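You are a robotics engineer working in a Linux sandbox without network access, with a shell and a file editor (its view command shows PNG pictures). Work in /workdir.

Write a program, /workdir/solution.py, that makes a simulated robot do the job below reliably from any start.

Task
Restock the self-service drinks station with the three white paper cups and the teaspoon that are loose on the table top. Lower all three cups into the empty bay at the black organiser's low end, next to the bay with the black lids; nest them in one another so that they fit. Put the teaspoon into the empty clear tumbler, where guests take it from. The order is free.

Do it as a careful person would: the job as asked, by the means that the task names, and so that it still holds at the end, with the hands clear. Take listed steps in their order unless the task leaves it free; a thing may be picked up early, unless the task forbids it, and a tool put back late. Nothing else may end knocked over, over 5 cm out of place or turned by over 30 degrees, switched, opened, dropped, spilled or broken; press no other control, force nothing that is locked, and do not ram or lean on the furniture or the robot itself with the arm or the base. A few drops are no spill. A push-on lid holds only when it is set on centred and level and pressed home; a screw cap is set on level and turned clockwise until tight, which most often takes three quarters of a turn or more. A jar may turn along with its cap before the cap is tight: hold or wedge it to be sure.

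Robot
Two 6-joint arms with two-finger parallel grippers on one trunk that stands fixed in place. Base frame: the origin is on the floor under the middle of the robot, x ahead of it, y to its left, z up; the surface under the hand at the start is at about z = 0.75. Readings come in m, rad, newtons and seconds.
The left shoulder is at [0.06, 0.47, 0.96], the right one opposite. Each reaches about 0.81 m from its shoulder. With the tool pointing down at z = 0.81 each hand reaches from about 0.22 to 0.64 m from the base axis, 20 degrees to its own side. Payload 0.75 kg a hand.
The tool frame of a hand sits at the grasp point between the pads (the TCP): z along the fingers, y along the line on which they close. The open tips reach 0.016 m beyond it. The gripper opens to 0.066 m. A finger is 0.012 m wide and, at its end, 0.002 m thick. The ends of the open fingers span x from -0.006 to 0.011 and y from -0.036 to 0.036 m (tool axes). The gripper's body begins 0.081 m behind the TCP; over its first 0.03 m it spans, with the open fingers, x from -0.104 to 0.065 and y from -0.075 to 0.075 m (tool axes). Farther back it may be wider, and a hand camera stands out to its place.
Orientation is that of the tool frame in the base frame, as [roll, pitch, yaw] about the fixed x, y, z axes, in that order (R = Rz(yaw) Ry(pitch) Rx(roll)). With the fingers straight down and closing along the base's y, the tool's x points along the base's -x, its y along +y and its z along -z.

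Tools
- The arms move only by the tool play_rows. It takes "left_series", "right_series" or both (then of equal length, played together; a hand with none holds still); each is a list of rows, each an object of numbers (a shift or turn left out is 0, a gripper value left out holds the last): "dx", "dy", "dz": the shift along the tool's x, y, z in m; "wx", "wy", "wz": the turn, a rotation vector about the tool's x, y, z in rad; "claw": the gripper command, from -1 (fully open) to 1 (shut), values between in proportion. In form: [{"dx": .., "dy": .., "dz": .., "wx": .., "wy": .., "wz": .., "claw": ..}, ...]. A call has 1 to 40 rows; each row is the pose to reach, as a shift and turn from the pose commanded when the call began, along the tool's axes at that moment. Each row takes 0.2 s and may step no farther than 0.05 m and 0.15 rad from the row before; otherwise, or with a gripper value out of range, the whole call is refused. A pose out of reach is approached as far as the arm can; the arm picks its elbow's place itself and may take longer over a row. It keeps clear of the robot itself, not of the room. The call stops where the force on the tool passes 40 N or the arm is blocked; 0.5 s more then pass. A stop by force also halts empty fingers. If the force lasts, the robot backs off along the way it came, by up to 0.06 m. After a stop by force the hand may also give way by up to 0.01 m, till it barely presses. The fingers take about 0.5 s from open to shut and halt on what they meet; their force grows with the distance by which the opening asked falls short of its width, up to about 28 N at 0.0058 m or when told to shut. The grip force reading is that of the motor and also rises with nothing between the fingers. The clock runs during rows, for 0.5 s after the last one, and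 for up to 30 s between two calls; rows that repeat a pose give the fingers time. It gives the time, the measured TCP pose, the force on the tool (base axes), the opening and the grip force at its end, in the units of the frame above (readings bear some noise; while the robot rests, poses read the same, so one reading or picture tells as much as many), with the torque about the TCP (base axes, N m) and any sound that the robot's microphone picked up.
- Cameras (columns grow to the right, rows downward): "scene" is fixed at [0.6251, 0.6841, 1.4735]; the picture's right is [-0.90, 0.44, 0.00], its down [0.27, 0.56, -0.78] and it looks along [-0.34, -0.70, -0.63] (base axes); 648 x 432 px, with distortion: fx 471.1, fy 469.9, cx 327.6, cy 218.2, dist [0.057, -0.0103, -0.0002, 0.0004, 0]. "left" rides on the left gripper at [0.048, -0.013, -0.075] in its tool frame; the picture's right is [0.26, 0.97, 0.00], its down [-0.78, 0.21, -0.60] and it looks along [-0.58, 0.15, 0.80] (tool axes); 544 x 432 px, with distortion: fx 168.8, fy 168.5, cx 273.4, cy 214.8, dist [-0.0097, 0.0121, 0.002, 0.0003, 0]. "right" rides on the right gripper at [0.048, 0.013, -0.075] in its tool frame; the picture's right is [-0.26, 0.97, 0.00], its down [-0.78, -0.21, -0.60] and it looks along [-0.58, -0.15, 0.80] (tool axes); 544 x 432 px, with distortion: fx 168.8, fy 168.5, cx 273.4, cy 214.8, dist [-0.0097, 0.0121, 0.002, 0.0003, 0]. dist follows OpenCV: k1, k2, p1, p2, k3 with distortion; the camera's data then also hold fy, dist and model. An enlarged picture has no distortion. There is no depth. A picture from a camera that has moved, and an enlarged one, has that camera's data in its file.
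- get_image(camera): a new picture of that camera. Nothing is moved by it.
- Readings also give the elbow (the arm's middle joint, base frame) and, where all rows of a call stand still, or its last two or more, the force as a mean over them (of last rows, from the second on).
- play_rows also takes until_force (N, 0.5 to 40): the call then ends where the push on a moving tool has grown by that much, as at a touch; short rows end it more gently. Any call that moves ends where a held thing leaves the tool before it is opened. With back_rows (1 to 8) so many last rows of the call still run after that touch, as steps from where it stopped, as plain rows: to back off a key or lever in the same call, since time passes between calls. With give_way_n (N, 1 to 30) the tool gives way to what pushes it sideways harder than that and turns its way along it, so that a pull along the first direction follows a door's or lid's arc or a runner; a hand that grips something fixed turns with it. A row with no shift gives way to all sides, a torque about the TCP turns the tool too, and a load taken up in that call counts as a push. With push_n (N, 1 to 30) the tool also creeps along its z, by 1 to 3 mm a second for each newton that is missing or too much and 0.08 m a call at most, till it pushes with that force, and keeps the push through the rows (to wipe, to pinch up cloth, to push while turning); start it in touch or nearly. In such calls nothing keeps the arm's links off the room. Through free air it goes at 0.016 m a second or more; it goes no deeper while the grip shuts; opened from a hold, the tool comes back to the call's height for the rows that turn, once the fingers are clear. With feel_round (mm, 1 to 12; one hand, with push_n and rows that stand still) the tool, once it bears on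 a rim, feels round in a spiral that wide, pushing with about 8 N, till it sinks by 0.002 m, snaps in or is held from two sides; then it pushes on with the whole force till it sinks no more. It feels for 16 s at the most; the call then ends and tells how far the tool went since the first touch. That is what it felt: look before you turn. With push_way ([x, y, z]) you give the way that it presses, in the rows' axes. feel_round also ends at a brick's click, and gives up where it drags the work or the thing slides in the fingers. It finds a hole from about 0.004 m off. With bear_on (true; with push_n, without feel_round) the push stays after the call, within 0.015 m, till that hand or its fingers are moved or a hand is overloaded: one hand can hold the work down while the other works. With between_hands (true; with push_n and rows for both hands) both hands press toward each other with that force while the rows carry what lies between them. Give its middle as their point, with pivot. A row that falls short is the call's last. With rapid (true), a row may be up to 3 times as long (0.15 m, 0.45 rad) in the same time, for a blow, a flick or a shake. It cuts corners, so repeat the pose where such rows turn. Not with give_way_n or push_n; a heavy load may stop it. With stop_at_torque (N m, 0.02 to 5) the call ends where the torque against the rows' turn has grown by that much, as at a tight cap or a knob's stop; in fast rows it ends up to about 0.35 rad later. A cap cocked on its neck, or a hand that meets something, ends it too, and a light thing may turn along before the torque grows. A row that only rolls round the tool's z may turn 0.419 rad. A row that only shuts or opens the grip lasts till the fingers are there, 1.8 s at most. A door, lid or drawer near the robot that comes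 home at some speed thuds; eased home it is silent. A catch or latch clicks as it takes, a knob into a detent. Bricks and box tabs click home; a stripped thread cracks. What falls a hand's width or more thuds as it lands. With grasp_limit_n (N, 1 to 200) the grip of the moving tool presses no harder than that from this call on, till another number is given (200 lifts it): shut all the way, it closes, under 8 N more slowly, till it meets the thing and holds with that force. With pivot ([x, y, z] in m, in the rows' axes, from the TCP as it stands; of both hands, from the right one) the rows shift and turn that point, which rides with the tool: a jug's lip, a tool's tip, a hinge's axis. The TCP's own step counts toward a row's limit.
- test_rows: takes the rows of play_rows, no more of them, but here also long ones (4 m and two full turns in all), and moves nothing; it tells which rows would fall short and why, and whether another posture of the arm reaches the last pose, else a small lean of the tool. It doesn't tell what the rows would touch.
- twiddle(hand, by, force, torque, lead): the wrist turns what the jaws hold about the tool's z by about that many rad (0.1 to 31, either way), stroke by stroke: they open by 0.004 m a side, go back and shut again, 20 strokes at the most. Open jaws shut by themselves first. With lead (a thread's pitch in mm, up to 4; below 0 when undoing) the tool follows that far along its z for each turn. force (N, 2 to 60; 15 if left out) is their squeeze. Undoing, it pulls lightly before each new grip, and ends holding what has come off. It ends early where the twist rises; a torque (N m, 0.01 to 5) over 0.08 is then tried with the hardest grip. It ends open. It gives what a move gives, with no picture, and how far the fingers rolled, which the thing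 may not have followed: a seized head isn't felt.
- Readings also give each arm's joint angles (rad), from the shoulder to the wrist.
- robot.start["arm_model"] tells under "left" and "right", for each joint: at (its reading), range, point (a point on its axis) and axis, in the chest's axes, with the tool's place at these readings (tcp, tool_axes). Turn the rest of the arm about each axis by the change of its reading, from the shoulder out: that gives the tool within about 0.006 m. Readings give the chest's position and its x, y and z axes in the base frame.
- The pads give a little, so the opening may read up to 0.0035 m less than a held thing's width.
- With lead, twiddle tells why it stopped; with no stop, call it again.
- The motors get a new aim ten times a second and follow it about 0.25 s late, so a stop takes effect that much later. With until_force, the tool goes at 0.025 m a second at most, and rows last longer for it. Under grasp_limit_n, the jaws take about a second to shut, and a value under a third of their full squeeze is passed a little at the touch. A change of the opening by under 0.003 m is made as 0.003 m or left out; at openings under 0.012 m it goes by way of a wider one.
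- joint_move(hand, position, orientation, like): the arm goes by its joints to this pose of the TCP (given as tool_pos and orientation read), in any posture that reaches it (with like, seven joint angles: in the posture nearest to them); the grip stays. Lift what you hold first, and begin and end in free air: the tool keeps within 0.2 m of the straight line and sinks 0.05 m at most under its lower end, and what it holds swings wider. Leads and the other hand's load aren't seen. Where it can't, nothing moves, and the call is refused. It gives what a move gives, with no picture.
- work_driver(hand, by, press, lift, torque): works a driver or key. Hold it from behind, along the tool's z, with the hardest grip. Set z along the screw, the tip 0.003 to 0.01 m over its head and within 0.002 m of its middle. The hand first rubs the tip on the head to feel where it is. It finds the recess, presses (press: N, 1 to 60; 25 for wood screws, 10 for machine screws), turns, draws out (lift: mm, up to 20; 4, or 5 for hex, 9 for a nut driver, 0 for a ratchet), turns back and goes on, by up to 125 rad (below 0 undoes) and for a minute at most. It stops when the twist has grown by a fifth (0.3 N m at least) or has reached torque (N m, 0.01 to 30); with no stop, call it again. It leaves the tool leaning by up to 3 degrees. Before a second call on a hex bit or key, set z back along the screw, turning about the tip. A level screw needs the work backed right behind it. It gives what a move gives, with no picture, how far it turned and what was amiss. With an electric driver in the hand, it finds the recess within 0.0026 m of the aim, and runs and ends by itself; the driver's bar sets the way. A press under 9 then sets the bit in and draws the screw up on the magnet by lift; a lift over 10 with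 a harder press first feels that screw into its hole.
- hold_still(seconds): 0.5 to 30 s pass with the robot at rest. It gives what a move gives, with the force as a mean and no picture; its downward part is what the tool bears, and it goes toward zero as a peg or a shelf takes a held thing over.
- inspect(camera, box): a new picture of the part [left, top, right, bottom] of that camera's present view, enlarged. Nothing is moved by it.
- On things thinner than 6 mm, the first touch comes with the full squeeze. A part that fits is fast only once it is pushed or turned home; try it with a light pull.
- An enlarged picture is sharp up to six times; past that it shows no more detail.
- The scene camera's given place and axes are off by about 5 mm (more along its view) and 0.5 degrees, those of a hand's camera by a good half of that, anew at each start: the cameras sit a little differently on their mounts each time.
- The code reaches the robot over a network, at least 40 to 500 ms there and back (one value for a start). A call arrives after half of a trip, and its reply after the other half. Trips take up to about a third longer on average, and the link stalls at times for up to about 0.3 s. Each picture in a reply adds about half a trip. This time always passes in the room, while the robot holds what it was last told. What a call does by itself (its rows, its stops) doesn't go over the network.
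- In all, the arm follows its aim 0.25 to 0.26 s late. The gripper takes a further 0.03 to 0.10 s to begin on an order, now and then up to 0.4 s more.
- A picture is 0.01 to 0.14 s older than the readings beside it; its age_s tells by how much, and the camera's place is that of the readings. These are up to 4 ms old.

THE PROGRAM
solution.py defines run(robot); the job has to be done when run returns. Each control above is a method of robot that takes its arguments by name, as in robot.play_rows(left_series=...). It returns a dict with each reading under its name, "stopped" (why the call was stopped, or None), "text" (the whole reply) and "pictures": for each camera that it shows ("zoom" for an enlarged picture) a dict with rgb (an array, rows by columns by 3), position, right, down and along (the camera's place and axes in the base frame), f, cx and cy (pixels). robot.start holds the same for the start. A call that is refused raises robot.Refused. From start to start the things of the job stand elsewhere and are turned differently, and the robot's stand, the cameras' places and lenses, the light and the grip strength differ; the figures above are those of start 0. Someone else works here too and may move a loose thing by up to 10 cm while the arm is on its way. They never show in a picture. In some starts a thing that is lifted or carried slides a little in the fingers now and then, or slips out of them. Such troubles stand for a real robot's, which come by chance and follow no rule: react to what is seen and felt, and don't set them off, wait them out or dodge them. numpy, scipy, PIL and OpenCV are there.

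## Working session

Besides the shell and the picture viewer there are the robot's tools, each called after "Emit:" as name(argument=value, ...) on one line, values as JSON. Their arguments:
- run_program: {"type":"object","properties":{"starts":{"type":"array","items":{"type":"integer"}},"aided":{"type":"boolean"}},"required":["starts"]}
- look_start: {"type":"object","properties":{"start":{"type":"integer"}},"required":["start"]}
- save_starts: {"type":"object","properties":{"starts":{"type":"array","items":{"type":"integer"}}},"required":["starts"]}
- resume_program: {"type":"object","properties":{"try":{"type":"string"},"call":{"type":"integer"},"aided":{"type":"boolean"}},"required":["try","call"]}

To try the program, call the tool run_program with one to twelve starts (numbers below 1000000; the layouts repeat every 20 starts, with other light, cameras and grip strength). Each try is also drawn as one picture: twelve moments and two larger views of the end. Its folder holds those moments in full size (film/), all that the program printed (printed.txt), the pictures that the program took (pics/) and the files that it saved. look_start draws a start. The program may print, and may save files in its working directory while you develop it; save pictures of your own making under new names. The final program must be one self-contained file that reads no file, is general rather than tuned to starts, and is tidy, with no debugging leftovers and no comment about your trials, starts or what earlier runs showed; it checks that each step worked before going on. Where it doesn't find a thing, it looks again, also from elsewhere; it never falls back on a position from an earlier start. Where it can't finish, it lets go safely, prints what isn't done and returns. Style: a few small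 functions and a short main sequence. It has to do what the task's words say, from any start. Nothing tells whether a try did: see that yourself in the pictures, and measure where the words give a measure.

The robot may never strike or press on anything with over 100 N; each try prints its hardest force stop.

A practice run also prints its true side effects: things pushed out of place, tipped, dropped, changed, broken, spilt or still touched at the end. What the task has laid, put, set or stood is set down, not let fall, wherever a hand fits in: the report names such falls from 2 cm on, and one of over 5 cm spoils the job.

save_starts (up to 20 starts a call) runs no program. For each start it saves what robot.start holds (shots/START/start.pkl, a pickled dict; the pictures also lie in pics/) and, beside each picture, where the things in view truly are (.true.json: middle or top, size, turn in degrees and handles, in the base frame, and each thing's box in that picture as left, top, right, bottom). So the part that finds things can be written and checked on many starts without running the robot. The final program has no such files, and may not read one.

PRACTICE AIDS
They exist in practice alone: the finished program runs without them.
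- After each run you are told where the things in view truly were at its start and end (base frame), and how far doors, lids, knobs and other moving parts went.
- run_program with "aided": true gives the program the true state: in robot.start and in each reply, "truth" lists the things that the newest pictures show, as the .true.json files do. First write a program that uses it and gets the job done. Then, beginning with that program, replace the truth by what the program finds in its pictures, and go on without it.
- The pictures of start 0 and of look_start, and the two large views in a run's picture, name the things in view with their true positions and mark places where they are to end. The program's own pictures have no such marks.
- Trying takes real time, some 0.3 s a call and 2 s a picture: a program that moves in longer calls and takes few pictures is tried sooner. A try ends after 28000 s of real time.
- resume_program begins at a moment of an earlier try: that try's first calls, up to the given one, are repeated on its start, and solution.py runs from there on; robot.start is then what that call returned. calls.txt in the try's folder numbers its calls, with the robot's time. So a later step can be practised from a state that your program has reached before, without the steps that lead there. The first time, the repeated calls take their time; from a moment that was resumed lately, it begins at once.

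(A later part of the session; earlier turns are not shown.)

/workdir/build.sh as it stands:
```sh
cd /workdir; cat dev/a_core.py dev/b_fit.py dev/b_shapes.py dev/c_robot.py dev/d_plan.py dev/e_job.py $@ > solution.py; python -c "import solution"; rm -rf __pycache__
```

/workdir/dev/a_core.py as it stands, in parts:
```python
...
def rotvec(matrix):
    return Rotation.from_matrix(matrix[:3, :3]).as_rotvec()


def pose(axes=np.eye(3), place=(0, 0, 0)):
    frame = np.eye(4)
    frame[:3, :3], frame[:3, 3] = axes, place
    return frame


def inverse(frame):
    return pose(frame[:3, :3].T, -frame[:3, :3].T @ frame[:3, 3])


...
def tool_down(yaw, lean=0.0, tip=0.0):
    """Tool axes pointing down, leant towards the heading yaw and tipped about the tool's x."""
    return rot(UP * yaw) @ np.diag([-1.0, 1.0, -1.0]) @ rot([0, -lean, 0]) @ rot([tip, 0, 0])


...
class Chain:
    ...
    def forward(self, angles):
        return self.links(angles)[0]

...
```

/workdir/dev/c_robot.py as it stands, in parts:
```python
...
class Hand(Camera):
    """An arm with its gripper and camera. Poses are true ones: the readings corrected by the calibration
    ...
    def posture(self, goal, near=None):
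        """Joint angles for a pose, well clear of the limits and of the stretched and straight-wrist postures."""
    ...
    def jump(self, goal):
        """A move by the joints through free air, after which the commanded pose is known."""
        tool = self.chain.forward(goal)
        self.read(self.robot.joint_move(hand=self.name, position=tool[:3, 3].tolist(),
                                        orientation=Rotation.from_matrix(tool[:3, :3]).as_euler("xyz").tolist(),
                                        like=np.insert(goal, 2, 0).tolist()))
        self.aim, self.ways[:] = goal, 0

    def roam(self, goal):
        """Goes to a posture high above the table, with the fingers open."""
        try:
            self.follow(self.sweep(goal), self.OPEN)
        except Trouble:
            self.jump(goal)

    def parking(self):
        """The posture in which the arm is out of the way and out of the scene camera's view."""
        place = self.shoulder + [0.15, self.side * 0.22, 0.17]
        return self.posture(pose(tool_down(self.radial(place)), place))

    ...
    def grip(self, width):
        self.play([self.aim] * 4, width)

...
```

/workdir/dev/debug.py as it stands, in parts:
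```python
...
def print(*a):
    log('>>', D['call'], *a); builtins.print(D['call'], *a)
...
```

View /workdir/runs/009_start1/film.png

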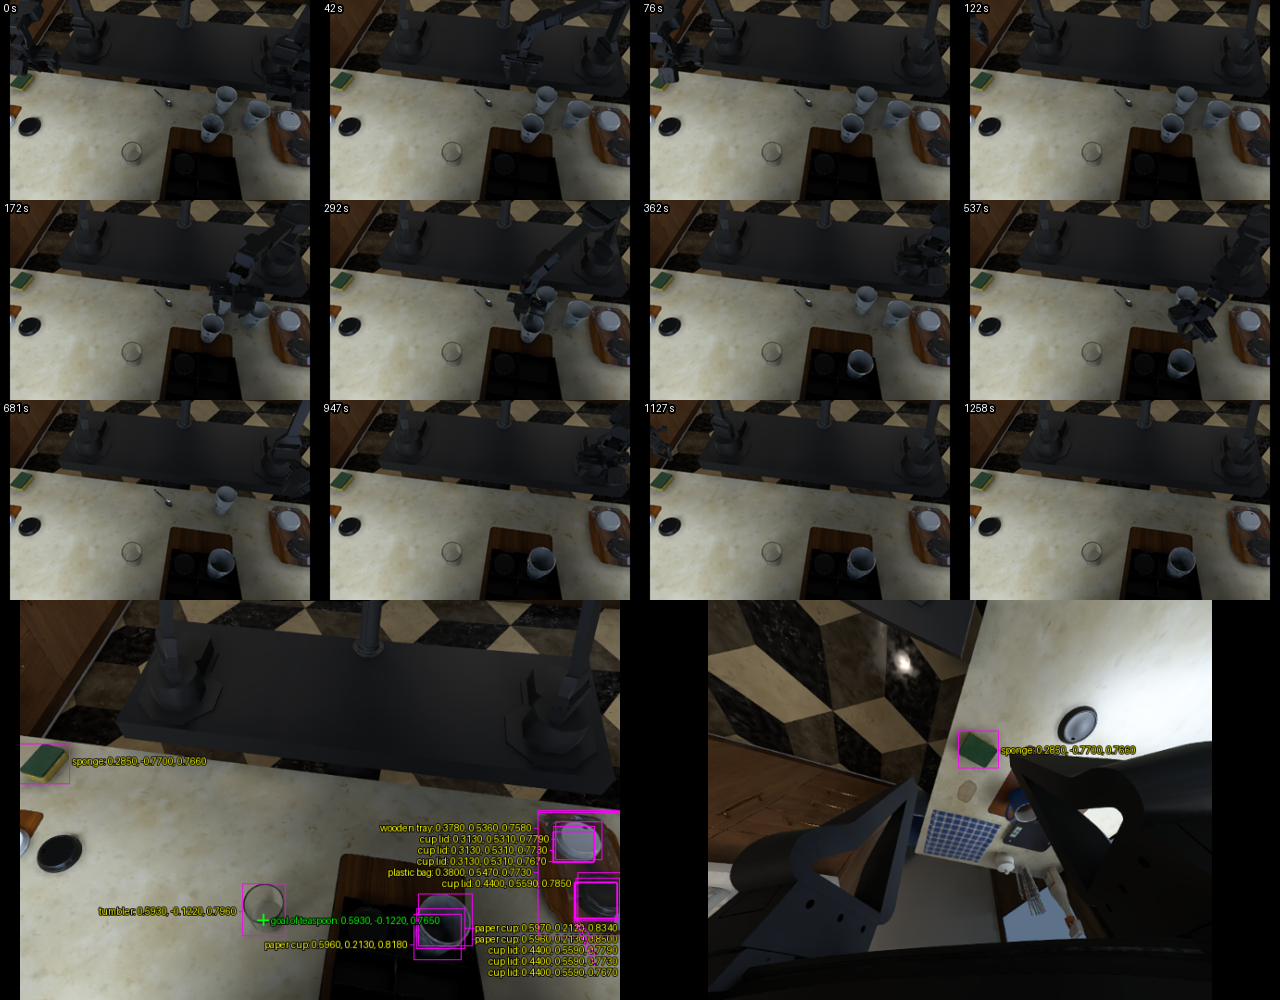

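```bash
cd /workdir/runs; for s in 5 7 8 10 12 13 15 16 17; do echo "== $s"; sed -n '/plan teaspoon/,$p' 009_start$s/log.txt | grep -v "^\[" | grep -v "w 0.02" | sed -e 's/play_rows teaspoon//' -e 's/ F \[.*widths/ widths/' | cut -c1-150; done
```

```text
== 5
  plan teaspoon tumbler right q [0.771 0.723 1.515 0.492 0.822 1.644] tool z [ 0.296 -0.    -0.955] cpu 2
  settled [-0.5  1.1  0.4  0.8 -1.6  2.9]
  grip 0 call 277 w 0.0061 tool [ 0.371 -0.068  0.767] q [0.772 0.722 1.519 0.496 0.82  1.633] widths [0.0061]
      truth 278  [ 0.353 -0.046  0.76 ] tilt 1 yaw 115.0 [0.752, 0.767]
  [25] call 280 spoon d [  1   0   0  57 -74 -19] at [ 0.358 -0.047  0.753] score [0.96 0.83] w 0.0061
      truth 281  [ 0.485 -0.09   0.979] tilt 40 yaw 151.0 [0.929, 1.029]
      truth 282  [ 0.599 -0.1    0.918] tilt 61 yaw -164.0 [0.853, 0.983]
  [26] call 284 tumbler_rim d [0 0 0 0 0 0] at [ 0.588 -0.105  0.841] score [1.06] w 0.0061
  [27] call 286 spoon d [  2   0   1 -33 -22 -48] at [ 0.61  -0.099  0.915] score [1.07 1.  ] w 0.0061
      truth 287  [ 0.598 -0.101  0.904] tilt 60 yaw -165.0 [0.84, 0.968]
      truth 288  [ 0.6   -0.106  0.858] tilt 61 yaw -165.0 [0.794, 0.923]
  [28] call 290 spoon d [ 0  0 -1 14  5 22] at [ 0.611 -0.104  0.855] score [1.03 1.  ] w 0.0061
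      truth 291  [ 0.595 -0.103  0.846] tilt 60 yaw -164.0 [0.781, 0.91]
      truth 292  [ 0.598 -0.101  0.835] tilt 60 yaw -164.0 [0.77, 0.9]
      truth 293  [ 0.6   -0.099  0.829] tilt 61 yaw -164.0 [0.764, 0.894]
      truth 294  [ 0.597 -0.099  0.822] tilt 60 yaw -166.0 [0.758, 0.886]
  settled [-1.3  1.7 -1.9 11.1  4.1  2.5]
      truth 295  [ 0.596 -0.1    0.817] tilt 54 yaw -166.0 [0.757, 0.878]
>> 331 Done.
== 7
  plan teaspoon tumbler left q [0.825 0.593 1.755 0.201 0.854 0.848] tool z [ 0.149 -0.    -0.989] cpu 13
  settled [ 0.1  1.  -0.5  7.4 -0.   5.8]
  grip 0 call 289 w 0.0062 tool [0.321 0.144 0.766] q [0.824 0.591 1.762 0.203 0.851 0.843] widths [0.0062]
      truth 290  [0.296 0.145 0.764] tilt 1 yaw -172.0 [0.756, 0.773]
  [25] call 292 spoon d [  0   0   2   6 -16  -1] at [0.294 0.143 0.758] score [0.94 0.81] w 0.0062
      truth 293  [0.458 0.057 0.974] tilt 38 yaw 175.0 [0.924, 1.023]
      truth 294  [ 0.577 -0.054  0.921] tilt 69 yaw 149.0 [0.854, 0.989]
  [26] call 296 tumbler_rim d [0 1 1 0 0 0] at [ 0.564 -0.05   0.842] score [1.04] w 0.0062
  [27] call 298 spoon d [ 1  0 -1  1  1  0] at [ 0.582 -0.06   0.92 ] score [1.05 1.01] w 0.0062
      truth 299  [ 0.576 -0.052  0.912] tilt 68 yaw 148.0 [0.845, 0.979]
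      truth 300  [ 0.576 -0.054  0.862] tilt 68 yaw 149.0 [0.794, 0.929]
  [28] call 302 spoon d [ 0  0 -1  7  2 10] at [ 0.58  -0.059  0.859] score [1.03 1.  ] w 0.0062
      truth 303  [ 0.576 -0.054  0.855] tilt 69 yaw 150.0 [0.787, 0.923]
      truth 304  [ 0.577 -0.053  0.842] tilt 69 yaw 149.0 [0.774, 0.91]
      truth 305  [ 0.577 -0.056  0.835] tilt 69 yaw 149.0 [0.767, 0.903]
      truth 306  [ 0.577 -0.055  0.832] tilt 69 yaw 150.0 [0.765, 0.9]
  settled [ 0.3 -1.1  1.6 -2.6  1.3 -2.1]
      truth 307  [ 0.576 -0.054  0.817] tilt 54 yaw 149.0 [0.756, 0.879]
>> 346 Done.
== 8
  plan teaspoon table left q [ 1.148  0.721  1.5    0.19   0.886 -1.39 ] tool z [-0.149  0.    -0.989] cpu 50
  settled [-0.6 -0.   0.7  1.3  1.5  1. ]
  grip 0 call 275 w 0.0061 tool [0.231 0.007 0.769] q [ 1.152  0.72   1.498  0.19   0.888 -1.394] widths [0.0061]
      truth 276  [0.249 0.026 0.762] tilt 1 yaw 37.0 [0.755, 0.77]
  [25] call 278 spoon d [  0  -1  -1 -16 -11  -5] at [0.247 0.022 0.755] score [0.98 0.95] w 0.0061
      truth 279  [0.3   0.064 0.951] tilt 1 yaw 119.0 [0.943, 0.959]
      truth 280  [0.302 0.065 0.809] tilt 1 yaw 120.0 [0.802, 0.817]
  [26] call 282 spoon d [  0   1   0  25 -63   3] at [0.301 0.062 0.802] score [1.12 1.08] w 0.0061
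      truth 283  [0.301 0.063 0.801] tilt 5 yaw 120.0 [0.792, 0.81]
      truth 284  [0.301 0.064 0.794] tilt 5 yaw 120.0 [0.785, 0.803]
  [27] call 286 spoon d [ 0  0  0 -7  7 -1] at [0.3   0.06  0.787] score [1.1  0.95] w 0.0061
      truth 287  [0.301 0.065 0.785] tilt 5 yaw 120.0 [0.776, 0.795]
      truth 288  [0.3   0.064 0.771] tilt 5 yaw 120.0 [0.761, 0.781]
      truth 289  [0.301 0.062 0.761] tilt 4 yaw 120.0 [0.752, 0.769]
  settled [-0.1 -1.5  1.4 -2.5 -3.1  0.1]
      truth 290  [0.302 0.062 0.757] tilt 5 yaw 120.0 [0.749, 0.765]
  plan teaspoon tumbler right q [0.985 0.883 1.249 0.493 0.861 1.668] tool z [ 0.435 -0.    -0.9  ] cpu 3
  settled [-0.3 -2.4  0.  -5.   9.6 -0.7]
  grip 0 call 337 w 0.0065 tool [0.315 0.031 0.766] q [0.982 0.882 1.254 0.496 0.861 1.674] widths [0.0065]
      truth 338  [0.299 0.058 0.758] tilt 6 yaw 119.0 [0.749, 0.768]
  [31] call 340 spoon d [-2  1 -3 66 35 -1] at [0.296 0.055 0.747] score [1.19 1.13] w 0.0065
      truth 341  [0.393 0.021 1.002] tilt 33 yaw 157.0 [0.97, 1.033]
      truth 342  [ 0.59  -0.059  0.919] tilt 73 yaw -120.0 [0.85, 0.988]
  [32] call 344 tumbler_rim d [ 0  0 -1  0  0  0] at [ 0.586 -0.069  0.841] score [1.1] w 0.0065
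  [33] call 346 spoon d [ -2  -2   1  45 -40   4] at [ 0.591 -0.057  0.917] score [1.29 1.18] w 0.0065
      truth 347  [ 0.592 -0.054  0.917] tilt 70 yaw -121.0 [0.848, 0.985]
      truth 348  [ 0.593 -0.052  0.867] tilt 71 yaw -121.0 [0.799, 0.936]
  [34] call 350 spoon d [-1  0  0  9 25 59] at [ 0.595 -0.05   0.864] score [1.13 0.94] w 0.0065
      truth 351  [ 0.594 -0.057  0.851] tilt 70 yaw -121.0 [0.782, 0.919]
      truth 352  [ 0.594 -0.053  0.843] tilt 71 yaw -119.0 [0.774, 0.912]
      truth 353  [ 0.593 -0.054  0.832] tilt 71 yaw -120.0 [0.763, 0.9]
  settled [-0.2  0.3  1.6  2.5 -2.1  0.8]
      truth 354  [ 0.594 -0.053  0.817] tilt 54 yaw -120.0 [0.756, 0.878]
>> 413 Done.
== 10
  plan teaspoon tumbler right q [ 0.972  0.57   1.807 -0.253  0.716 -1.633] tool z [ 0.149 -0.    -0.989] cpu 1
  settled [-0.9 -0.5 -0.1 -6.2  1.6  6.6]
  grip 0 call 276 w 0.0062 tool [ 0.336 -0.14   0.767] q [ 0.972  0.57   1.807 -0.251  0.718 -1.644] widths [0.0062]
      truth 277  [ 0.355 -0.152  0.762] tilt 1 yaw -19.0 [0.754, 0.77]
  [25] call 279 spoon d [ 0 -2  1 27 -4  8] at [ 0.358 -0.154  0.755] score [1.17 1.13] w 0.0062
      truth 280  [ 0.443 -0.118  0.971] tilt 27 yaw -56.0 [0.935, 1.006]
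      truth 281  [ 0.608 -0.136  0.921] tilt 60 yaw -122.0 [0.856, 0.985]
  [26] call 283 tumbler_rim d [0 1 0 0 0 0] at [ 0.602 -0.148  0.842] score [1.07] w 0.0062
  [27] call 285 spoon d [  2   0  -2  32  50 106] at [ 0.614 -0.13   0.915] score [1.11 1.1 ] w 0.0062
      truth 286  [ 0.603 -0.131  0.914] tilt 60 yaw -105.0 [0.85, 0.979]
      truth 287  [ 0.602 -0.134  0.863] tilt 61 yaw -105.0 [0.798, 0.928]
  [28] call 289 spoon d [ -1   0   2  -4   0 -11] at [ 0.607 -0.128  0.86 ] score [1.19 1.14] w 0.0062
      truth 290  [ 0.601 -0.135  0.848] tilt 60 yaw -106.0 [0.784, 0.913]
      truth 291  [ 0.6   -0.134  0.834] tilt 60 yaw -106.0 [0.77, 0.898]
      truth 292  [ 0.606 -0.132  0.831] tilt 61 yaw -105.0 [0.766, 0.896]
      truth 293  [ 0.602 -0.135  0.824] tilt 60 yaw -105.0 [0.759, 0.888]
  settled [-1.  -1.  -1.4 -7.4  0.3 -1.7]
      truth 294  [ 0.602 -0.134  0.817] tilt 54 yaw -106.0 [0.756, 0.878]
>> 330 Done.
== 12
  plan teaspoon tumbler right q [ 1.12   0.738  1.481  0.482  0.684 -0.564] tool z [ 0.296  0.19  -0.936] cpu 3
  settled [ 0.6 -0.4 -0.3 -1.3 -2.4  1.7]
  grip 0 call 276 w 0.0059 tool [0.237 0.038 0.77 ] q [ 1.121  0.74   1.479  0.475  0.683 -0.559] widths [0.0059]
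      truth 277  [0.243 0.054 0.76 ] tilt 2 yaw 77.0 [0.753, 0.768]
  [25] call 279 spoon d [  2  -1   1  10 -33 -32] at [0.239 0.054 0.753] score [0.86 0.85] w 0.0059
      truth 280  [ 0.434 -0.06   0.976] tilt 37 yaw 109.0 [0.939, 1.012]
      truth 281  [ 0.564 -0.213  0.92 ] tilt 61 yaw 149.0 [0.854, 0.986]
  [26] call 283 tumbler_rim d [-1  0 -2  0  0  0] at [ 0.545 -0.208  0.839] score [1.1] w 0.0059
  [27] call 285 spoon d [ 0  0 -2 25 12 -1] at [ 0.566 -0.214  0.916] score [1.07 0.99] w 0.0059
      truth 286  [ 0.565 -0.215  0.91 ] tilt 63 yaw 150.0 [0.844, 0.977]
      truth 287  [ 0.565 -0.214  0.858] tilt 63 yaw 151.0 [0.792, 0.925]
  [28] call 289 spoon d [  2   0   1   0 -41  14] at [ 0.567 -0.216  0.854] score [1.06 1.04] w 0.0059
      truth 290  [ 0.561 -0.215  0.849] tilt 60 yaw 152.0 [0.784, 0.914]
      truth 291  [ 0.562 -0.214  0.835] tilt 60 yaw 152.0 [0.77, 0.9]
      truth 292  [ 0.562 -0.214  0.824] tilt 60 yaw 151.0 [0.758, 0.889]
  settled [ 0.1 -0.3  0.1  1.3 -1.2 -3.6]
      truth 293  [ 0.561 -0.213  0.817] tilt 54 yaw 153.0 [0.757, 0.878]
>> 328 Done.
== 13
  plan teaspoon tumbler right q [0.951 0.766 1.415 0.013 1.096 0.286] tool z [ 0.149 -0.    -0.989] cpu 1
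  [23] call 267 spoon d [ 0 -1  0  0  0 -7] at [ 0.308 -0.105  0.75 ] score [1.29] w 0.0198
  [24] call 270 spoon d [-1 -1  0  0  0 -3] at [ 0.307 -0.106  0.75 ] score [0.86] w 0.0198
  settled [ 0.  -0.3  0.8  2.5 -2.1 -8.1]
  grip 0 call 274 w 0.0061 tool [ 0.327 -0.091  0.768] q [0.948 0.758 1.428 0.016 1.09  0.3  ] widths [0.0061]
      truth 275  [ 0.31  -0.107  0.761] tilt 2 yaw -143.0 [0.753, 0.77]
  [25] call 277 spoon d [ 1  1  0 32  8  2] at [ 0.306 -0.107  0.755] score [0.93 0.87] w 0.0061
      truth 278  [ 0.379 -0.108  0.977] tilt 29 yaw -121.0 [0.941, 1.013]
      truth 279  [ 0.503 -0.137  0.913] tilt 59 yaw -90.0 [0.85, 0.977]
  [26] call 281 tumbler_rim d [1 0 0 0 0 0] at [ 0.501 -0.15   0.841] score [1.01] w 0.0061
  [27] call 283 spoon d [  1   0  -1 -15 -25 -58] at [ 0.5   -0.131  0.911] score [1.04 1.04] w 0.0061
      truth 284  [ 0.502 -0.136  0.907] tilt 60 yaw -90.0 [0.843, 0.971]
      truth 285  [ 0.504 -0.136  0.859] tilt 60 yaw -90.0 [0.794, 0.923]
  [28] call 287 spoon d [  0   0  -1  29 -22 -28] at [ 0.501 -0.129  0.856] score [1.08 1.04] w 0.0061
      truth 288  [ 0.505 -0.136  0.852] tilt 59 yaw -89.0 [0.789, 0.916]
      truth 289  [ 0.506 -0.136  0.835] tilt 59 yaw -89.0 [0.772, 0.899]
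      truth 290  [ 0.503 -0.136  0.824] tilt 59 yaw -90.0 [0.76, 0.887]
  settled [-0.9 -0.4  0.  -2.4  0.7 -3.9]
      truth 291  [ 0.503 -0.137  0.817] tilt 54 yaw -89.0 [0.756, 0.878]
>> 326 Done.
== 15
  plan teaspoon table left q [0.765 0.963 1.005 0.15  0.999 1.308] tool z [ 0.     0.199 -0.98 ] cpu 40
  settled [-0.6 -1.2  0.6 -3.7 -4.3  3.1]
  grip 0 call 301 w 0.0059 tool [0.463 0.035 0.768] q [0.77  0.961 1.012 0.145 0.997 1.326] widths [0.0059]
      truth 302  [0.443 0.026 0.757] tilt 3 yaw -151.0 [0.749, 0.765]
  [27] call 304 spoon d [  0   2   0  58  23 -33] at [0.442 0.027 0.749] score [0.86 0.85] w 0.0059
   STOP 305 stopped in row 5 (left hand): the held thing left the tool; the commanded pose is now the measured one | t: 993.1 left_tool_pos: [0.4587, 
      truth 305  [0.441 0.034 0.757] tilt 18 yaw -150.0 [0.746, 0.769]
>> 305 the left arm stopped: stopped in row 5 (left hand): the held thing left the tool; the commanded pose is now the measured one
  plan teaspoon table left q [0.752 0.911 1.109 0.167 0.95  1.233] tool z [ 0.     0.199 -0.98 ] cpu 36
  settled [ 0.5  0.2 -0.1 -1.3 -4.2 -1.5]
  grip 0 call 348 w 0.0067 tool [0.465 0.051 0.768] q [0.742 0.916 1.102 0.167 0.95  1.212] widths [0.0059, 0.0, 0.0, 0.0067]
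      truth 349  [0.438 0.039 0.758] tilt 14 yaw -152.0 [0.747, 0.768]
  [31] call 351 spoon d [ -5  -1  -1  17  31 -24] at [0.439 0.041 0.749] score [0.9  0.85] w 0.0067
      truth 352  [0.33  0.056 0.947] tilt 15 yaw 134.0 [0.936, 0.958]
      truth 353  [0.298 0.061 0.812] tilt 18 yaw 107.0 [0.799, 0.825]
  [32] call 355 spoon d [ -2   2   0   1 -29   9] at [0.298 0.062 0.802] score [0.95 0.89] w 0.0067
      truth 356  [0.301 0.059 0.804] tilt 19 yaw 107.0 [0.791, 0.817]
      truth 357  [0.302 0.058 0.796] tilt 19 yaw 106.0 [0.783, 0.809]
  [33] call 359 spoon d [  0  -1   0 -26  42   7] at [0.301 0.057 0.786] score [0.99 0.92] w 0.0067
      truth 360  [0.3   0.061 0.788] tilt 17 yaw 106.0 [0.776, 0.799]
      truth 361  [0.3   0.059 0.774] tilt 17 yaw 106.0 [0.762, 0.785]
      truth 362  [0.301 0.061 0.762] tilt 17 yaw 106.0 [0.75, 0.773]
  settled [ 0.4  0.8 -0.1  1.8  4.9 -0.1]
      truth 363  [0.299 0.06  0.757] tilt 0 yaw 106.0 [0.75, 0.764]
  plan teaspoon tumbler right q [0.983 0.789 1.436 0.584 0.674 1.905] tool z [ 0.435 -0.    -0.9  ] cpu 1
  settled [ 1.5  0.8  0.7  1.1 -1.3 -0.4]
  grip 0 call 408 w 0.0064 tool [0.308 0.033 0.767] q [0.98  0.795 1.423 0.582 0.678 1.905] widths [0.0064]
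      truth 409  [0.298 0.055 0.757] tilt 1 yaw 105.0 [0.75, 0.765]
  [37] call 411 spoon d [  1  -1   0  52 -45   2] at [0.3   0.055 0.75 ] score [1.22 1.04] w 0.0064
      truth 412  [ 0.417 -0.064  0.986] tilt 42 yaw 139.0 [0.934, 1.037]
      truth 413  [ 0.485 -0.149  0.92 ] tilt 62 yaw 180.0 [0.855, 0.986]
  [38] call 415 tumbler_rim d [0 1 0 0 0 0] at [ 0.468 -0.146  0.841] score [1.17] w 0.0064
  [39] call 417 spoon d [ -1   0  -2 -15 -28 -27] at [ 0.49  -0.148  0.916] score [1.24 1.2 ] w 0.0064
      truth 418  [ 0.483 -0.144  0.912] tilt 60 yaw 179.0 [0.848, 0.977]
      truth 419  [ 0.486 -0.149  0.861] tilt 60 yaw 180.0 [0.796, 0.925]
  [40] call 421 spoon d [  1  -1   1  -4   3 -36] at [ 0.492 -0.149  0.856] score [1.31 1.28] w 0.0064
      truth 422  [ 0.484 -0.146  0.853] tilt 60 yaw -178.0 [0.788, 0.918]
      truth 423  [ 0.484 -0.147  0.836] tilt 61 yaw -178.0 [0.772, 0.901]
      truth 424  [ 0.484 -0.146  0.824] tilt 61 yaw -178.0 [0.759, 0.889]
  settled [-0.   0.5 -0.4 -1.9 -0.1  5.8]
      truth 425  [ 0.482 -0.146  0.817] tilt 54 yaw -179.0 [0.756, 0.878]
>> 458 Done.
== 16
  plan teaspoon tumbler right q [ 0.902  0.808  1.327 -0.02   1.145  0.089] tool z [ 0.149 -0.    -0.989] cpu 2
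      truth 350  [ 0.286 -0.115  0.757] tilt 18 yaw -136.0 [0.746, 0.769]
>> 352 the teaspoon is no longer where it was
  plan teaspoon tumbler right q [0.965 0.806 1.359 0.051 1.257 0.261] tool z [ 0.296 -0.    -0.955] cpu 2
  [32] call 394 spoon d [ 0 -1  0  0  0 13] at [ 0.284 -0.11   0.75 ] score [1.14] w 0.0198
  [33] call 397 spoon d [0 0 0 0 0 4] at [ 0.284 -0.11   0.75 ] score [0.72] w 0.0198
  settled [  2.7   2.6   1.7  11.9 -13.6   2.2]
  grip 0 call 401 w 0.0064 tool [ 0.308 -0.09   0.768] q [0.965 0.8   1.362 0.046 1.244 0.241] widths [0.0064]
      truth 402  [ 0.285 -0.118  0.762] tilt 18 yaw -137.0 [0.751, 0.774]
  [34] call 404 spoon d [  2   4   5  38 142 -58] at [ 0.288 -0.107  0.761] score [0.67 0.53] w 0.0064
      truth 405  [ 0.42  -0.117  0.992] tilt 45 yaw -157.0 [0.944, 1.041]
      truth 406  [ 0.611 -0.102  0.906] tilt 75 yaw -177.0 [0.836, 0.977]
  [35] call 408 tumbler_rim d [0 0 0 0 0 0] at [ 0.594 -0.092  0.841] score [1.09] w 0.0064
  [36] call 410 spoon d [  5  -1  -8 -47 -86 -43] at [ 0.619 -0.099  0.908] score [0.91 0.89] w 0.0064
      truth 411  [ 0.606 -0.096  0.907] tilt 70 yaw 178.0 [0.838, 0.976]
      truth 412  [ 0.608 -0.096  0.866] tilt 70 yaw 177.0 [0.797, 0.935]
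  [37] call 414 spoon d [ -1   1  -4  54   3 105] at [ 0.615 -0.091  0.864] score [0.92 0.85] w 0.0064
      truth 415  [ 0.605 -0.098  0.854] tilt 71 yaw 178.0 [0.784, 0.923]
      truth 416  [ 0.605 -0.096  0.842] tilt 72 yaw -180.0 [0.772, 0.912]
      truth 417  [ 0.606 -0.095  0.83 ] tilt 71 yaw 179.0 [0.76, 0.899]
  settled [-0.4  1.4 -0.1  3.1  1.1  0.8]
      truth 418  [ 0.609 -0.096  0.817] tilt 55 yaw 176.0 [0.755, 0.879]
>> 457 Done.
== 17
  plan teaspoon tumbler right q [0.948 0.953 1.03  0.13  1.291 0.78 ] tool z [ 0.149 -0.    -0.989] cpu 2
  [23] call 268 spoon d [0 0 0 0 0 1] at [ 0.322 -0.028  0.75 ] score [1.2] w 0.0197
      truth 269  [ 0.319 -0.109  0.757] tilt 18 yaw -164.0 [0.746, 0.769]
  [24] call 271 spoon NOT SEEN score [0.33] w 0.0197
>> 271 the teaspoon is no longer where it was
  plan teaspoon tumbler right q [ 0.839  0.812  1.334  0.194  1.274 -2.59 ] tool z [ 0.296  0.    -0.955] cpu 3
  [26] call 310 spoon d [  5   2   0   0   0 -10] at [ 0.324 -0.107  0.75 ] score [1.21] w 0.0197
  [27] call 313 spoon d [-1 -1  0  0  0 11] at [ 0.323 -0.107  0.75 ] score [1.03] w 0.0197
  settled [ 0.7  0.7 -0.2  3.2 -1.6  0.5]
  grip 0 call 317 w 0.0061 tool [ 0.344 -0.102  0.769] q [ 0.833  0.824  1.311  0.194  1.285 -2.593] widths [0.0061]
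      truth 318  [ 0.315 -0.111  0.762] tilt 16 yaw -164.0 [0.75, 0.773]
  [28] call 320 spoon d [   3   -1   -6 -168 -121   35] at [ 0.324 -0.11   0.749] score [0.69 0.68] w 0.0061
      truth 321  [ 0.43  -0.119  1.017] tilt 39 yaw -180.0 [0.968, 1.066]
      truth 322  [ 0.512 -0.106  0.913] tilt 56 yaw 167.0 [0.85, 0.976]
  [29] call 324 tumbler_rim d [-1  0 -1  0  0  0] at [ 0.508 -0.102  0.838] score [0.96] w 0.0061
      truth 326 inspect teaspoon [ 0.513 -0.108  0.911] tilt 57 yaw 167.0 [0.848, 0.974]
  [30] call 326 spoon d [ -9  -1  -4 -67  82 -95] at [ 0.519 -0.11   0.908] score [1.04 1.01] w 0.0061
      truth 327  [ 0.518 -0.113  0.907] tilt 60 yaw 149.0 [0.842, 0.971]
      truth 328  [ 0.519 -0.108  0.86 ] tilt 61 yaw 149.0 [0.796, 0.925]
  [31] call 330 spoon d [ -3   1  -2  48 -21 112] at [ 0.524 -0.11   0.854] score [1.08 0.93] w 0.0061
      truth 331  [ 0.523 -0.109  0.851] tilt 60 yaw 148.0 [0.786, 0.916]
      truth 332  [ 0.521 -0.11   0.836] tilt 60 yaw 147.0 [0.772, 0.901]
      truth 333  [ 0.521 -0.111  0.826] tilt 61 yaw 149.0 [0.761, 0.89]
  settled [-0.2 -0.6  1.  -6.2 -0.4  1.3]
      truth 334  [ 0.518 -0.11   0.817] tilt 53 yaw 146.0 [0.757, 0.878]
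>> 370 Done.
```

```bash
cd /workdir; grep -n -B8 -A14 "no free way" runs/009_start16/log.txt | cut -c1-220 | head -40
cat > dev/exp6.py <<'E'


def run(robot):
    hand = Hand(robot, "left")
    hand.jump(hand.parking())
    hand.roam(hand.posture(pose(tool_down(-1.2), [0.28, 0.05, 1.0])))
    hand.grip(0.02)
    origin = inverse(hand.chain.forward(hand.aim))
    first = True
    for yaw, lean, tip in ((-1.57, 0, 0), (-1.57, 0, 0.2), (-1.57, 0, -0.2), (-1.57, 0.3, 0), (0, 0, 0), (0, 0.3, 0), (-1.2, 0, 0)):
        out = []
        for x in (0.24, 0.22, 0.21, 0.20, 0.19, 0.18, 0.16, 0.13):
            rows = []
            for z in (0.95, 0.80, 0.767):
                step = origin @ pose(tool_down(yaw, lean, tip), [x, 0.05, z])
                rows.append(dict(zip(("dx", "dy", "dz", "wx", "wy", "wz"), map(float, np.r_[step[:3, 3], rotvec(step)]))))
            text = robot.test_rows(left_series=rows)["text"]
            with open("log.txt", "a") as f: print(yaw, lean, tip, x, text[:420].replace("\n", " "), file=f)
E
sh build.sh dev/exp6.py
```

```text
49-[15] call 213 t 627 cpu 48 cups [0.281 0.288 0.88  1.   ] stack [0.594 0.162 0.898] bay [0.594 0.165 0.753] tumbler [ 0.593 -0.092  0.841] spoon [ 0.344 -0.108  0.75 ] scores [0.45 0.23] [0.78 0.26] [0.94 0.94] [0.66 
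50-  plan cup stack left q [ 0.842  0.437  1.754 -0.402  1.575  2.495] tool z [-0.076  0.644 -0.761] cpu 5
51-  [16] call 217 cup d [-1  0  0 -1  2  0] at [0.28  0.289 0.879] score [1.13] w 0.0278
52-  [17] call 220 cup d [0 0 0 1 1 0] at [0.28  0.288 0.88 ] score [1.2] w 0.0278
53-  settled [-0.8  0.  -0.3  3.9  1.   1.7]
54-  grip 0 call 224 w 0.0019 tool [0.323 0.286 0.879] q [ 0.844  0.44   1.757 -0.402  1.575  2.499] F [2.1, -3.2, 6.6] widths [0.0019]
55-      truth 225 play_rows paper cup [0.283 0.288 0.824] tilt 1 yaw 176.0 [0.758, 0.89]
56-  [18] call 227 cup d [  2  -2   1   0 -10   0] at [0.281 0.289 0.888] score [1.01 0.98] w 0.0019
57:>> 227 the left arm finds no free way
58:>> 227 the left arm finds no free way
59-      truth 228 play_rows paper cup [0.302 0.216 0.992] tilt 14 yaw 123.0 [0.916, 1.068]
60-      truth 229 play_rows paper cup [ 0.422 -0.002  0.864] tilt 0 yaw 56.0 [0.798, 0.929]
61-  [19] call 231 cup d [ 1  1  0 -8  2  0] at [0.42  0.    0.928] score [1.21 1.18] w 0.0019
62-      truth 232 play_rows paper cup [0.423 0.    0.858] tilt 0 yaw 56.0 [0.793, 0.923]
63-      truth 233 play_rows paper cup [ 0.421 -0.001  0.85 ] tilt 0 yaw 56.0 [0.785, 0.916]
64-  [20] call 235 cup d [0 0 0 0 0 0] at [0.419 0.001 0.915] score [1.25 1.23] w 0.0019
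65-      truth 236 play_rows paper cup [ 0.421 -0.002  0.842] tilt 0 yaw 56.0 [0.777, 0.907]
66-      truth 237 play_rows paper cup [ 0.422 -0.004  0.829] tilt 0 yaw 56.0 [0.764, 0.894]
67-      truth 238 play_rows paper cup [ 0.423 -0.002  0.815] tilt 0 yaw 56.0 [0.75, 0.881]
68-  settled [ 0.6  0.1 -0.7 -1.2  1.5 -4.4]
69-  grip 0.022 call 239 w 0.0218 tool [ 0.398 -0.036  0.88 ] q [ 1.122  0.691  1.298 -0.731  0.74   0.985] F [-2.8, 7.1, -1.0] widths [0.0019, 0.0019, 0.0019, 0.0019, 0.0019, 0.0019, 0.0019, 0.0019]
70-[21] call 278 t 855 cpu 42 cups [ 0.421 -0.     0.88   1.   ] stack [0.594 0.162 0.898] bay [0.594 0.165 0.753] tumbler [ 0.593 -0.092  0.841] spoon [ 0.343 -0.109  0.75 ] scores [0.49 0.21] [0.77 0.38] [0.91 0.91] [0
71-  plan cup stack left q [ 1.122  0.684  1.312 -0.729  0.724  1.001] tool z [ 0.596 -0.256 -0.761] cpu 4
72-  [22] call 283 cup d [0 0 0 1 1 0] at [0.421 0.    0.88 ] score [1.32] w 0.0275
```

Emit:
run_program(starts=[14], aided=true)

```text
start 14: the program ran to its end; ended at 40 s after 60 calls; force stops 0; side effects: none; picture: runs/010_start14/film.png
truly, at the start (base frame, m): paper cup middle [0.407, 0.131, 0.815], turned -15.0 degrees; front left organiser bay top [0.596, 0.163, 0.753], turned -90.0 degrees; paper cup middle [0.341, 0.307, 0.815], turned -55.0 degrees; paper cup middle [0.275, 0.157, 0.815], turned 8.0 degrees; teaspoon middle [0.232, 0.023, 0.757], turned -70.0 degrees; tumbler middle [0.55, -0.223, 0.796], turned 33.0 degrees; cup lid middle [0.596, 0.037, 0.791], turned 120.0 degrees; cup lid middle [0.596, 0.037, 0.785], turned 30.0 degrees
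truly, at the end (base frame, m): paper cup middle [0.407, 0.131, 0.815], turned -15.0 degrees; front left organiser bay top [0.596, 0.163, 0.753], turned -90.0 degrees; paper cup middle [0.341, 0.307, 0.815], turned -55.0 degrees; paper cup middle [0.275, 0.157, 0.815], turned 8.0 degrees; teaspoon middle [0.232, 0.023, 0.757], turned -70.0 degrees; tumbler middle [0.55, -0.223, 0.796], turned 33.0 degrees; cup lid middle [0.596, 0.037, 0.791], turned 120.0 degrees; cup lid middle [0.596, 0.037, 0.785], turned 30.0 degrees
```

```bash
cd /workdir; cut -c1-260 runs/010_start14/log.txt | awk 'NR<=26 || NR%4==0'
```

```text
-1.57 0 0 0.24 every row is in reach
-1.57 0 0 0.22 every row is in reach
-1.57 0 0 0.21 every row is in reach
-1.57 0 0 0.2 left hand would fall short: row 2, 3 (row 2: the arm would meet the robot's body; short by 0.012 m and 0.0 rad; no clear posture reaches the last pose from here; it does with the tool turned by [0.0, 0.262, 0.0] rad about the base axes)
-1.57 0 0 0.19 left hand would fall short: row 2, 3 (row 2: the arm would meet the robot's body; short by 0.036 m and 0.0 rad; no clear posture reaches the last pose from here; it does with the tool turned by [-0.017, 0.524, 0.0] rad about the base axes)
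-1.57 0 0 0.18 left hand would fall short: row 2, 3 (row 2: the arm would meet the robot's body; short by 0.054 m and 0.0 rad; no clear posture reaches the last pose from here)
-1.57 0 0 0.16 left hand would fall short: row 2, 3 (row 2: the arm would meet the robot's body; short by 0.055 m and 0.0 rad; no clear posture reaches the last pose from here)
-1.57 0 0 0.13 left hand would fall short: row 2, 3 (row 2: the arm would meet the robot's body; short by 0.055 m and 0.0 rad; no clear posture reaches the last pose from here)
-1.57 0 0.2 0.24 every row is in reach
-1.57 0 0.2 0.22 every row is in reach
-1.57 0 0.2 0.21 every row is in reach
-1.57 0 0.2 0.2 every row is in reach
-1.57 0 0.2 0.19 left hand would fall short: row 2, 3 (row 2: the arm would meet the robot's body; short by 0.031 m and 0.0 rad; no clear posture reaches the last pose from here; it does with the tool turned by [0.0, 0.262, 0.0] rad about the base axes)
-1.57 0 0.2 0.18 left hand would fall short: row 2, 3 (row 2: the arm would meet the robot's body; short by 0.052 m and 0.0 rad; no clear posture reaches the last pose from here)
-1.57 0 0.2 0.16 left hand would fall short: row 2, 3 (row 2: the arm would meet the robot's body; short by 0.056 m and 0.0 rad; no clear posture reaches the last pose from here)
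-1.57 0 0.2 0.13 left hand would fall short: row 2, 3 (row 2: the arm would meet the robot's body; short by 0.056 m and 0.0 rad; no clear posture reaches the last pose from here)
-1.57 0 -0.2 0.24 left hand would fall short: row 3 (row 3: the arm would meet the robot's body; short by 0.014 m and 0.0 rad; no clear posture reaches the last pose from here; it does with the tool turned by [0.0, 0.262, 0.0] rad about the base axes)
-1.57 0 -0.2 0.22 left hand would fall short: row 3 (row 3: the arm would meet the robot's body; short by 0.013 m and 0.0 rad; no clear posture reaches the last pose from here; it does with the tool turned by [0.0, 0.262, 0.0] rad about the base axes)
-1.57 0 -0.2 0.21 left hand would fall short: row 2, 3 (row 2: the arm would meet the robot's body; short by 0.009 m and 0.0 rad; no clear posture reaches the last pose from here; it does with the tool turned by [0.0, 0.262, 0.0] rad about the base axes)
-1.57 0 -0.2 0.2 left hand would fall short: row 2, 3 (row 2: the arm would meet the robot's body; short by 0.024 m and 0.0 rad; no clear posture reaches the last pose from here; it does with the tool turned by [-0.017, 0.524, 0.0] rad about the base axes)
-1.57 0 -0.2 0.19 left hand would fall short: row 2, 3 (row 2: the arm would meet the robot's body; short by 0.04 m and 0.0 rad; no clear posture reaches the last pose from here)
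-1.57 0 -0.2 0.18 left hand would fall short: row 2, 3 (row 2: the arm would meet the robot's body; short by 0.054 m and 0.0 rad; no clear posture reaches the last pose from here)
-1.57 0 -0.2 0.16 left hand would fall short: row 2, 3 (row 2: the arm would meet the robot's body; short by 0.056 m and 0.0 rad; no clear posture reaches the last pose from here)
-1.57 0 -0.2 0.13 left hand would fall short: row 2, 3 (row 2: the arm would meet the robot's body; short by 0.056 m and 0.0 rad; no clear posture reaches the last pose from here)
-1.57 0.3 0 0.24 left hand would fall short: row 3 (row 3: the arm would meet the robot's body; short by 0.004 m and 0.0 rad; no clear posture reaches the last pose from here; it does with the tool turned by [0.0, 0.244, -0.07] rad about the base axes)
-1.57 0.3 0 0.22 left hand would fall short: row 3 (row 3: the arm would meet the robot's body; short by 0.006 m and 0.0 rad; no clear posture reaches the last pose from here; it does with the tool turned by [0.0, 0.244, -0.07] rad about the base axes)
-1.57 0.3 0 0.2 left hand would fall short: row 2, 3 (row 2: the arm would meet the robot's body; short by 0.017 m and 0.0 rad; no clear posture reaches the last pose from here; it does with the tool turned by [0.0, 0.244, -0.07] rad about the base axes)
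-1.57 0.3 0 0.13 left hand would fall short: row 2, 3 (row 2: the arm would meet the robot's body; short by 0.056 m and 0.0 rad; no clear posture reaches the last pose from here)
0 0 0 0.2 left hand would fall short: row 3 (row 3: the arm would meet the robot's body; short by 0.015 m and 0.0 rad; another posture of the arm reaches the last pose)
0 0 0 0.13 left hand would fall short: row 2, 3 (row 2: the arm would meet the robot's body; short by 0.053 m and 0.0 rad; no clear posture reaches the last pose from here)
0 0.3 0 0.2 left hand would fall short: row 2, 3 (row 2: the arm would meet the robot's body; short by 0.005 m and 0.0 rad; no clear posture reaches the last pose from here; it does with the tool turned by [-0.367, 0.367, -0.105] rad about the base axes)
0 0.3 0 0.13 left hand would fall short: row 2, 3 (row 2: the arm would meet the robot's body; short by 0.055 m and 0.0 rad; no clear posture reaches the last pose from here)
-1.2 0 0 0.2 left hand would fall short: row 2, 3 (row 2: the arm would meet the robot's body; short by 0.021 m and 0.0 rad; no clear posture reaches the last pose from here; it does with the tool turned by [-0.192, 0.489, 0.0] rad about the base axes)
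-1.2 0 0 0.13 left hand would fall short: row 2, 3 (row 2: the arm would meet the robot's body; short by 0.055 m and 0.0 rad; no clear posture reaches the last pose from here)
```

```bash
cd /workdir; sed -e 's/left hand would fall short://' -e "s/the arm would meet the robot's body;//" -e 's/ and 0.0 rad.*//' runs/010_start14/log.txt | sed -n '25,56p'; grep -n "0.183\|0\.832" tmp/*.py tmp/dev_v1/* | head
```

```text
-1.57 0.3 0 0.24  row 3 (row 3:  short by 0.004 m
-1.57 0.3 0 0.22  row 3 (row 3:  short by 0.006 m
-1.57 0.3 0 0.21  row 3 (row 3:  short by 0.006 m
-1.57 0.3 0 0.2  row 2, 3 (row 2:  short by 0.017 m
-1.57 0.3 0 0.19  row 2, 3 (row 2:  short by 0.036 m
-1.57 0.3 0 0.18  row 2, 3 (row 2:  short by 0.055 m
-1.57 0.3 0 0.16  row 2, 3 (row 2:  short by 0.056 m
-1.57 0.3 0 0.13  row 2, 3 (row 2:  short by 0.056 m
0 0 0 0.24 every row is in reach
0 0 0 0.22 every row is in reach
0 0 0 0.21 every row is in reach
0 0 0 0.2  row 3 (row 3:  short by 0.015 m
0 0 0 0.19  row 3 (row 3:  short by 0.032 m
0 0 0 0.18  row 2, 3 (row 2:  short by 0.05 m
0 0 0 0.16  row 2, 3 (row 2:  short by 0.053 m
0 0 0 0.13  row 2, 3 (row 2:  short by 0.053 m
0 0.3 0 0.24  row 3 (row 3:  short by 0.017 m
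0 0.3 0 0.22  row 3 (row 3:  short by 0.016 m
0 0.3 0 0.21  row 3 (row 3:  short by 0.029 m
0 0.3 0 0.2  row 2, 3 (row 2:  short by 0.005 m
0 0.3 0 0.19  row 2, 3 (row 2:  short by 0.022 m
0 0.3 0 0.18  row 2, 3 (row 2:  short by 0.042 m
0 0.3 0 0.16  row 2, 3 (row 2:  short by 0.055 m
0 0.3 0 0.13  row 2, 3 (row 2:  short by 0.055 m
-1.2 0 0 0.24 every row is in reach
-1.2 0 0 0.22 every row is in reach
-1.2 0 0 0.21  row 3 (row 3:  short by 0.034 m
-1.2 0 0 0.2  row 2, 3 (row 2:  short by 0.021 m
-1.2 0 0 0.19  row 2, 3 (row 2:  short by 0.042 m
-1.2 0 0 0.18  row 2, 3 (row 2:  short by 0.054 m
-1.2 0 0 0.16  row 2, 3 (row 2:  short by 0.055 m
-1.2 0 0 0.13  row 2, 3 (row 2:  short by 0.055 m
```

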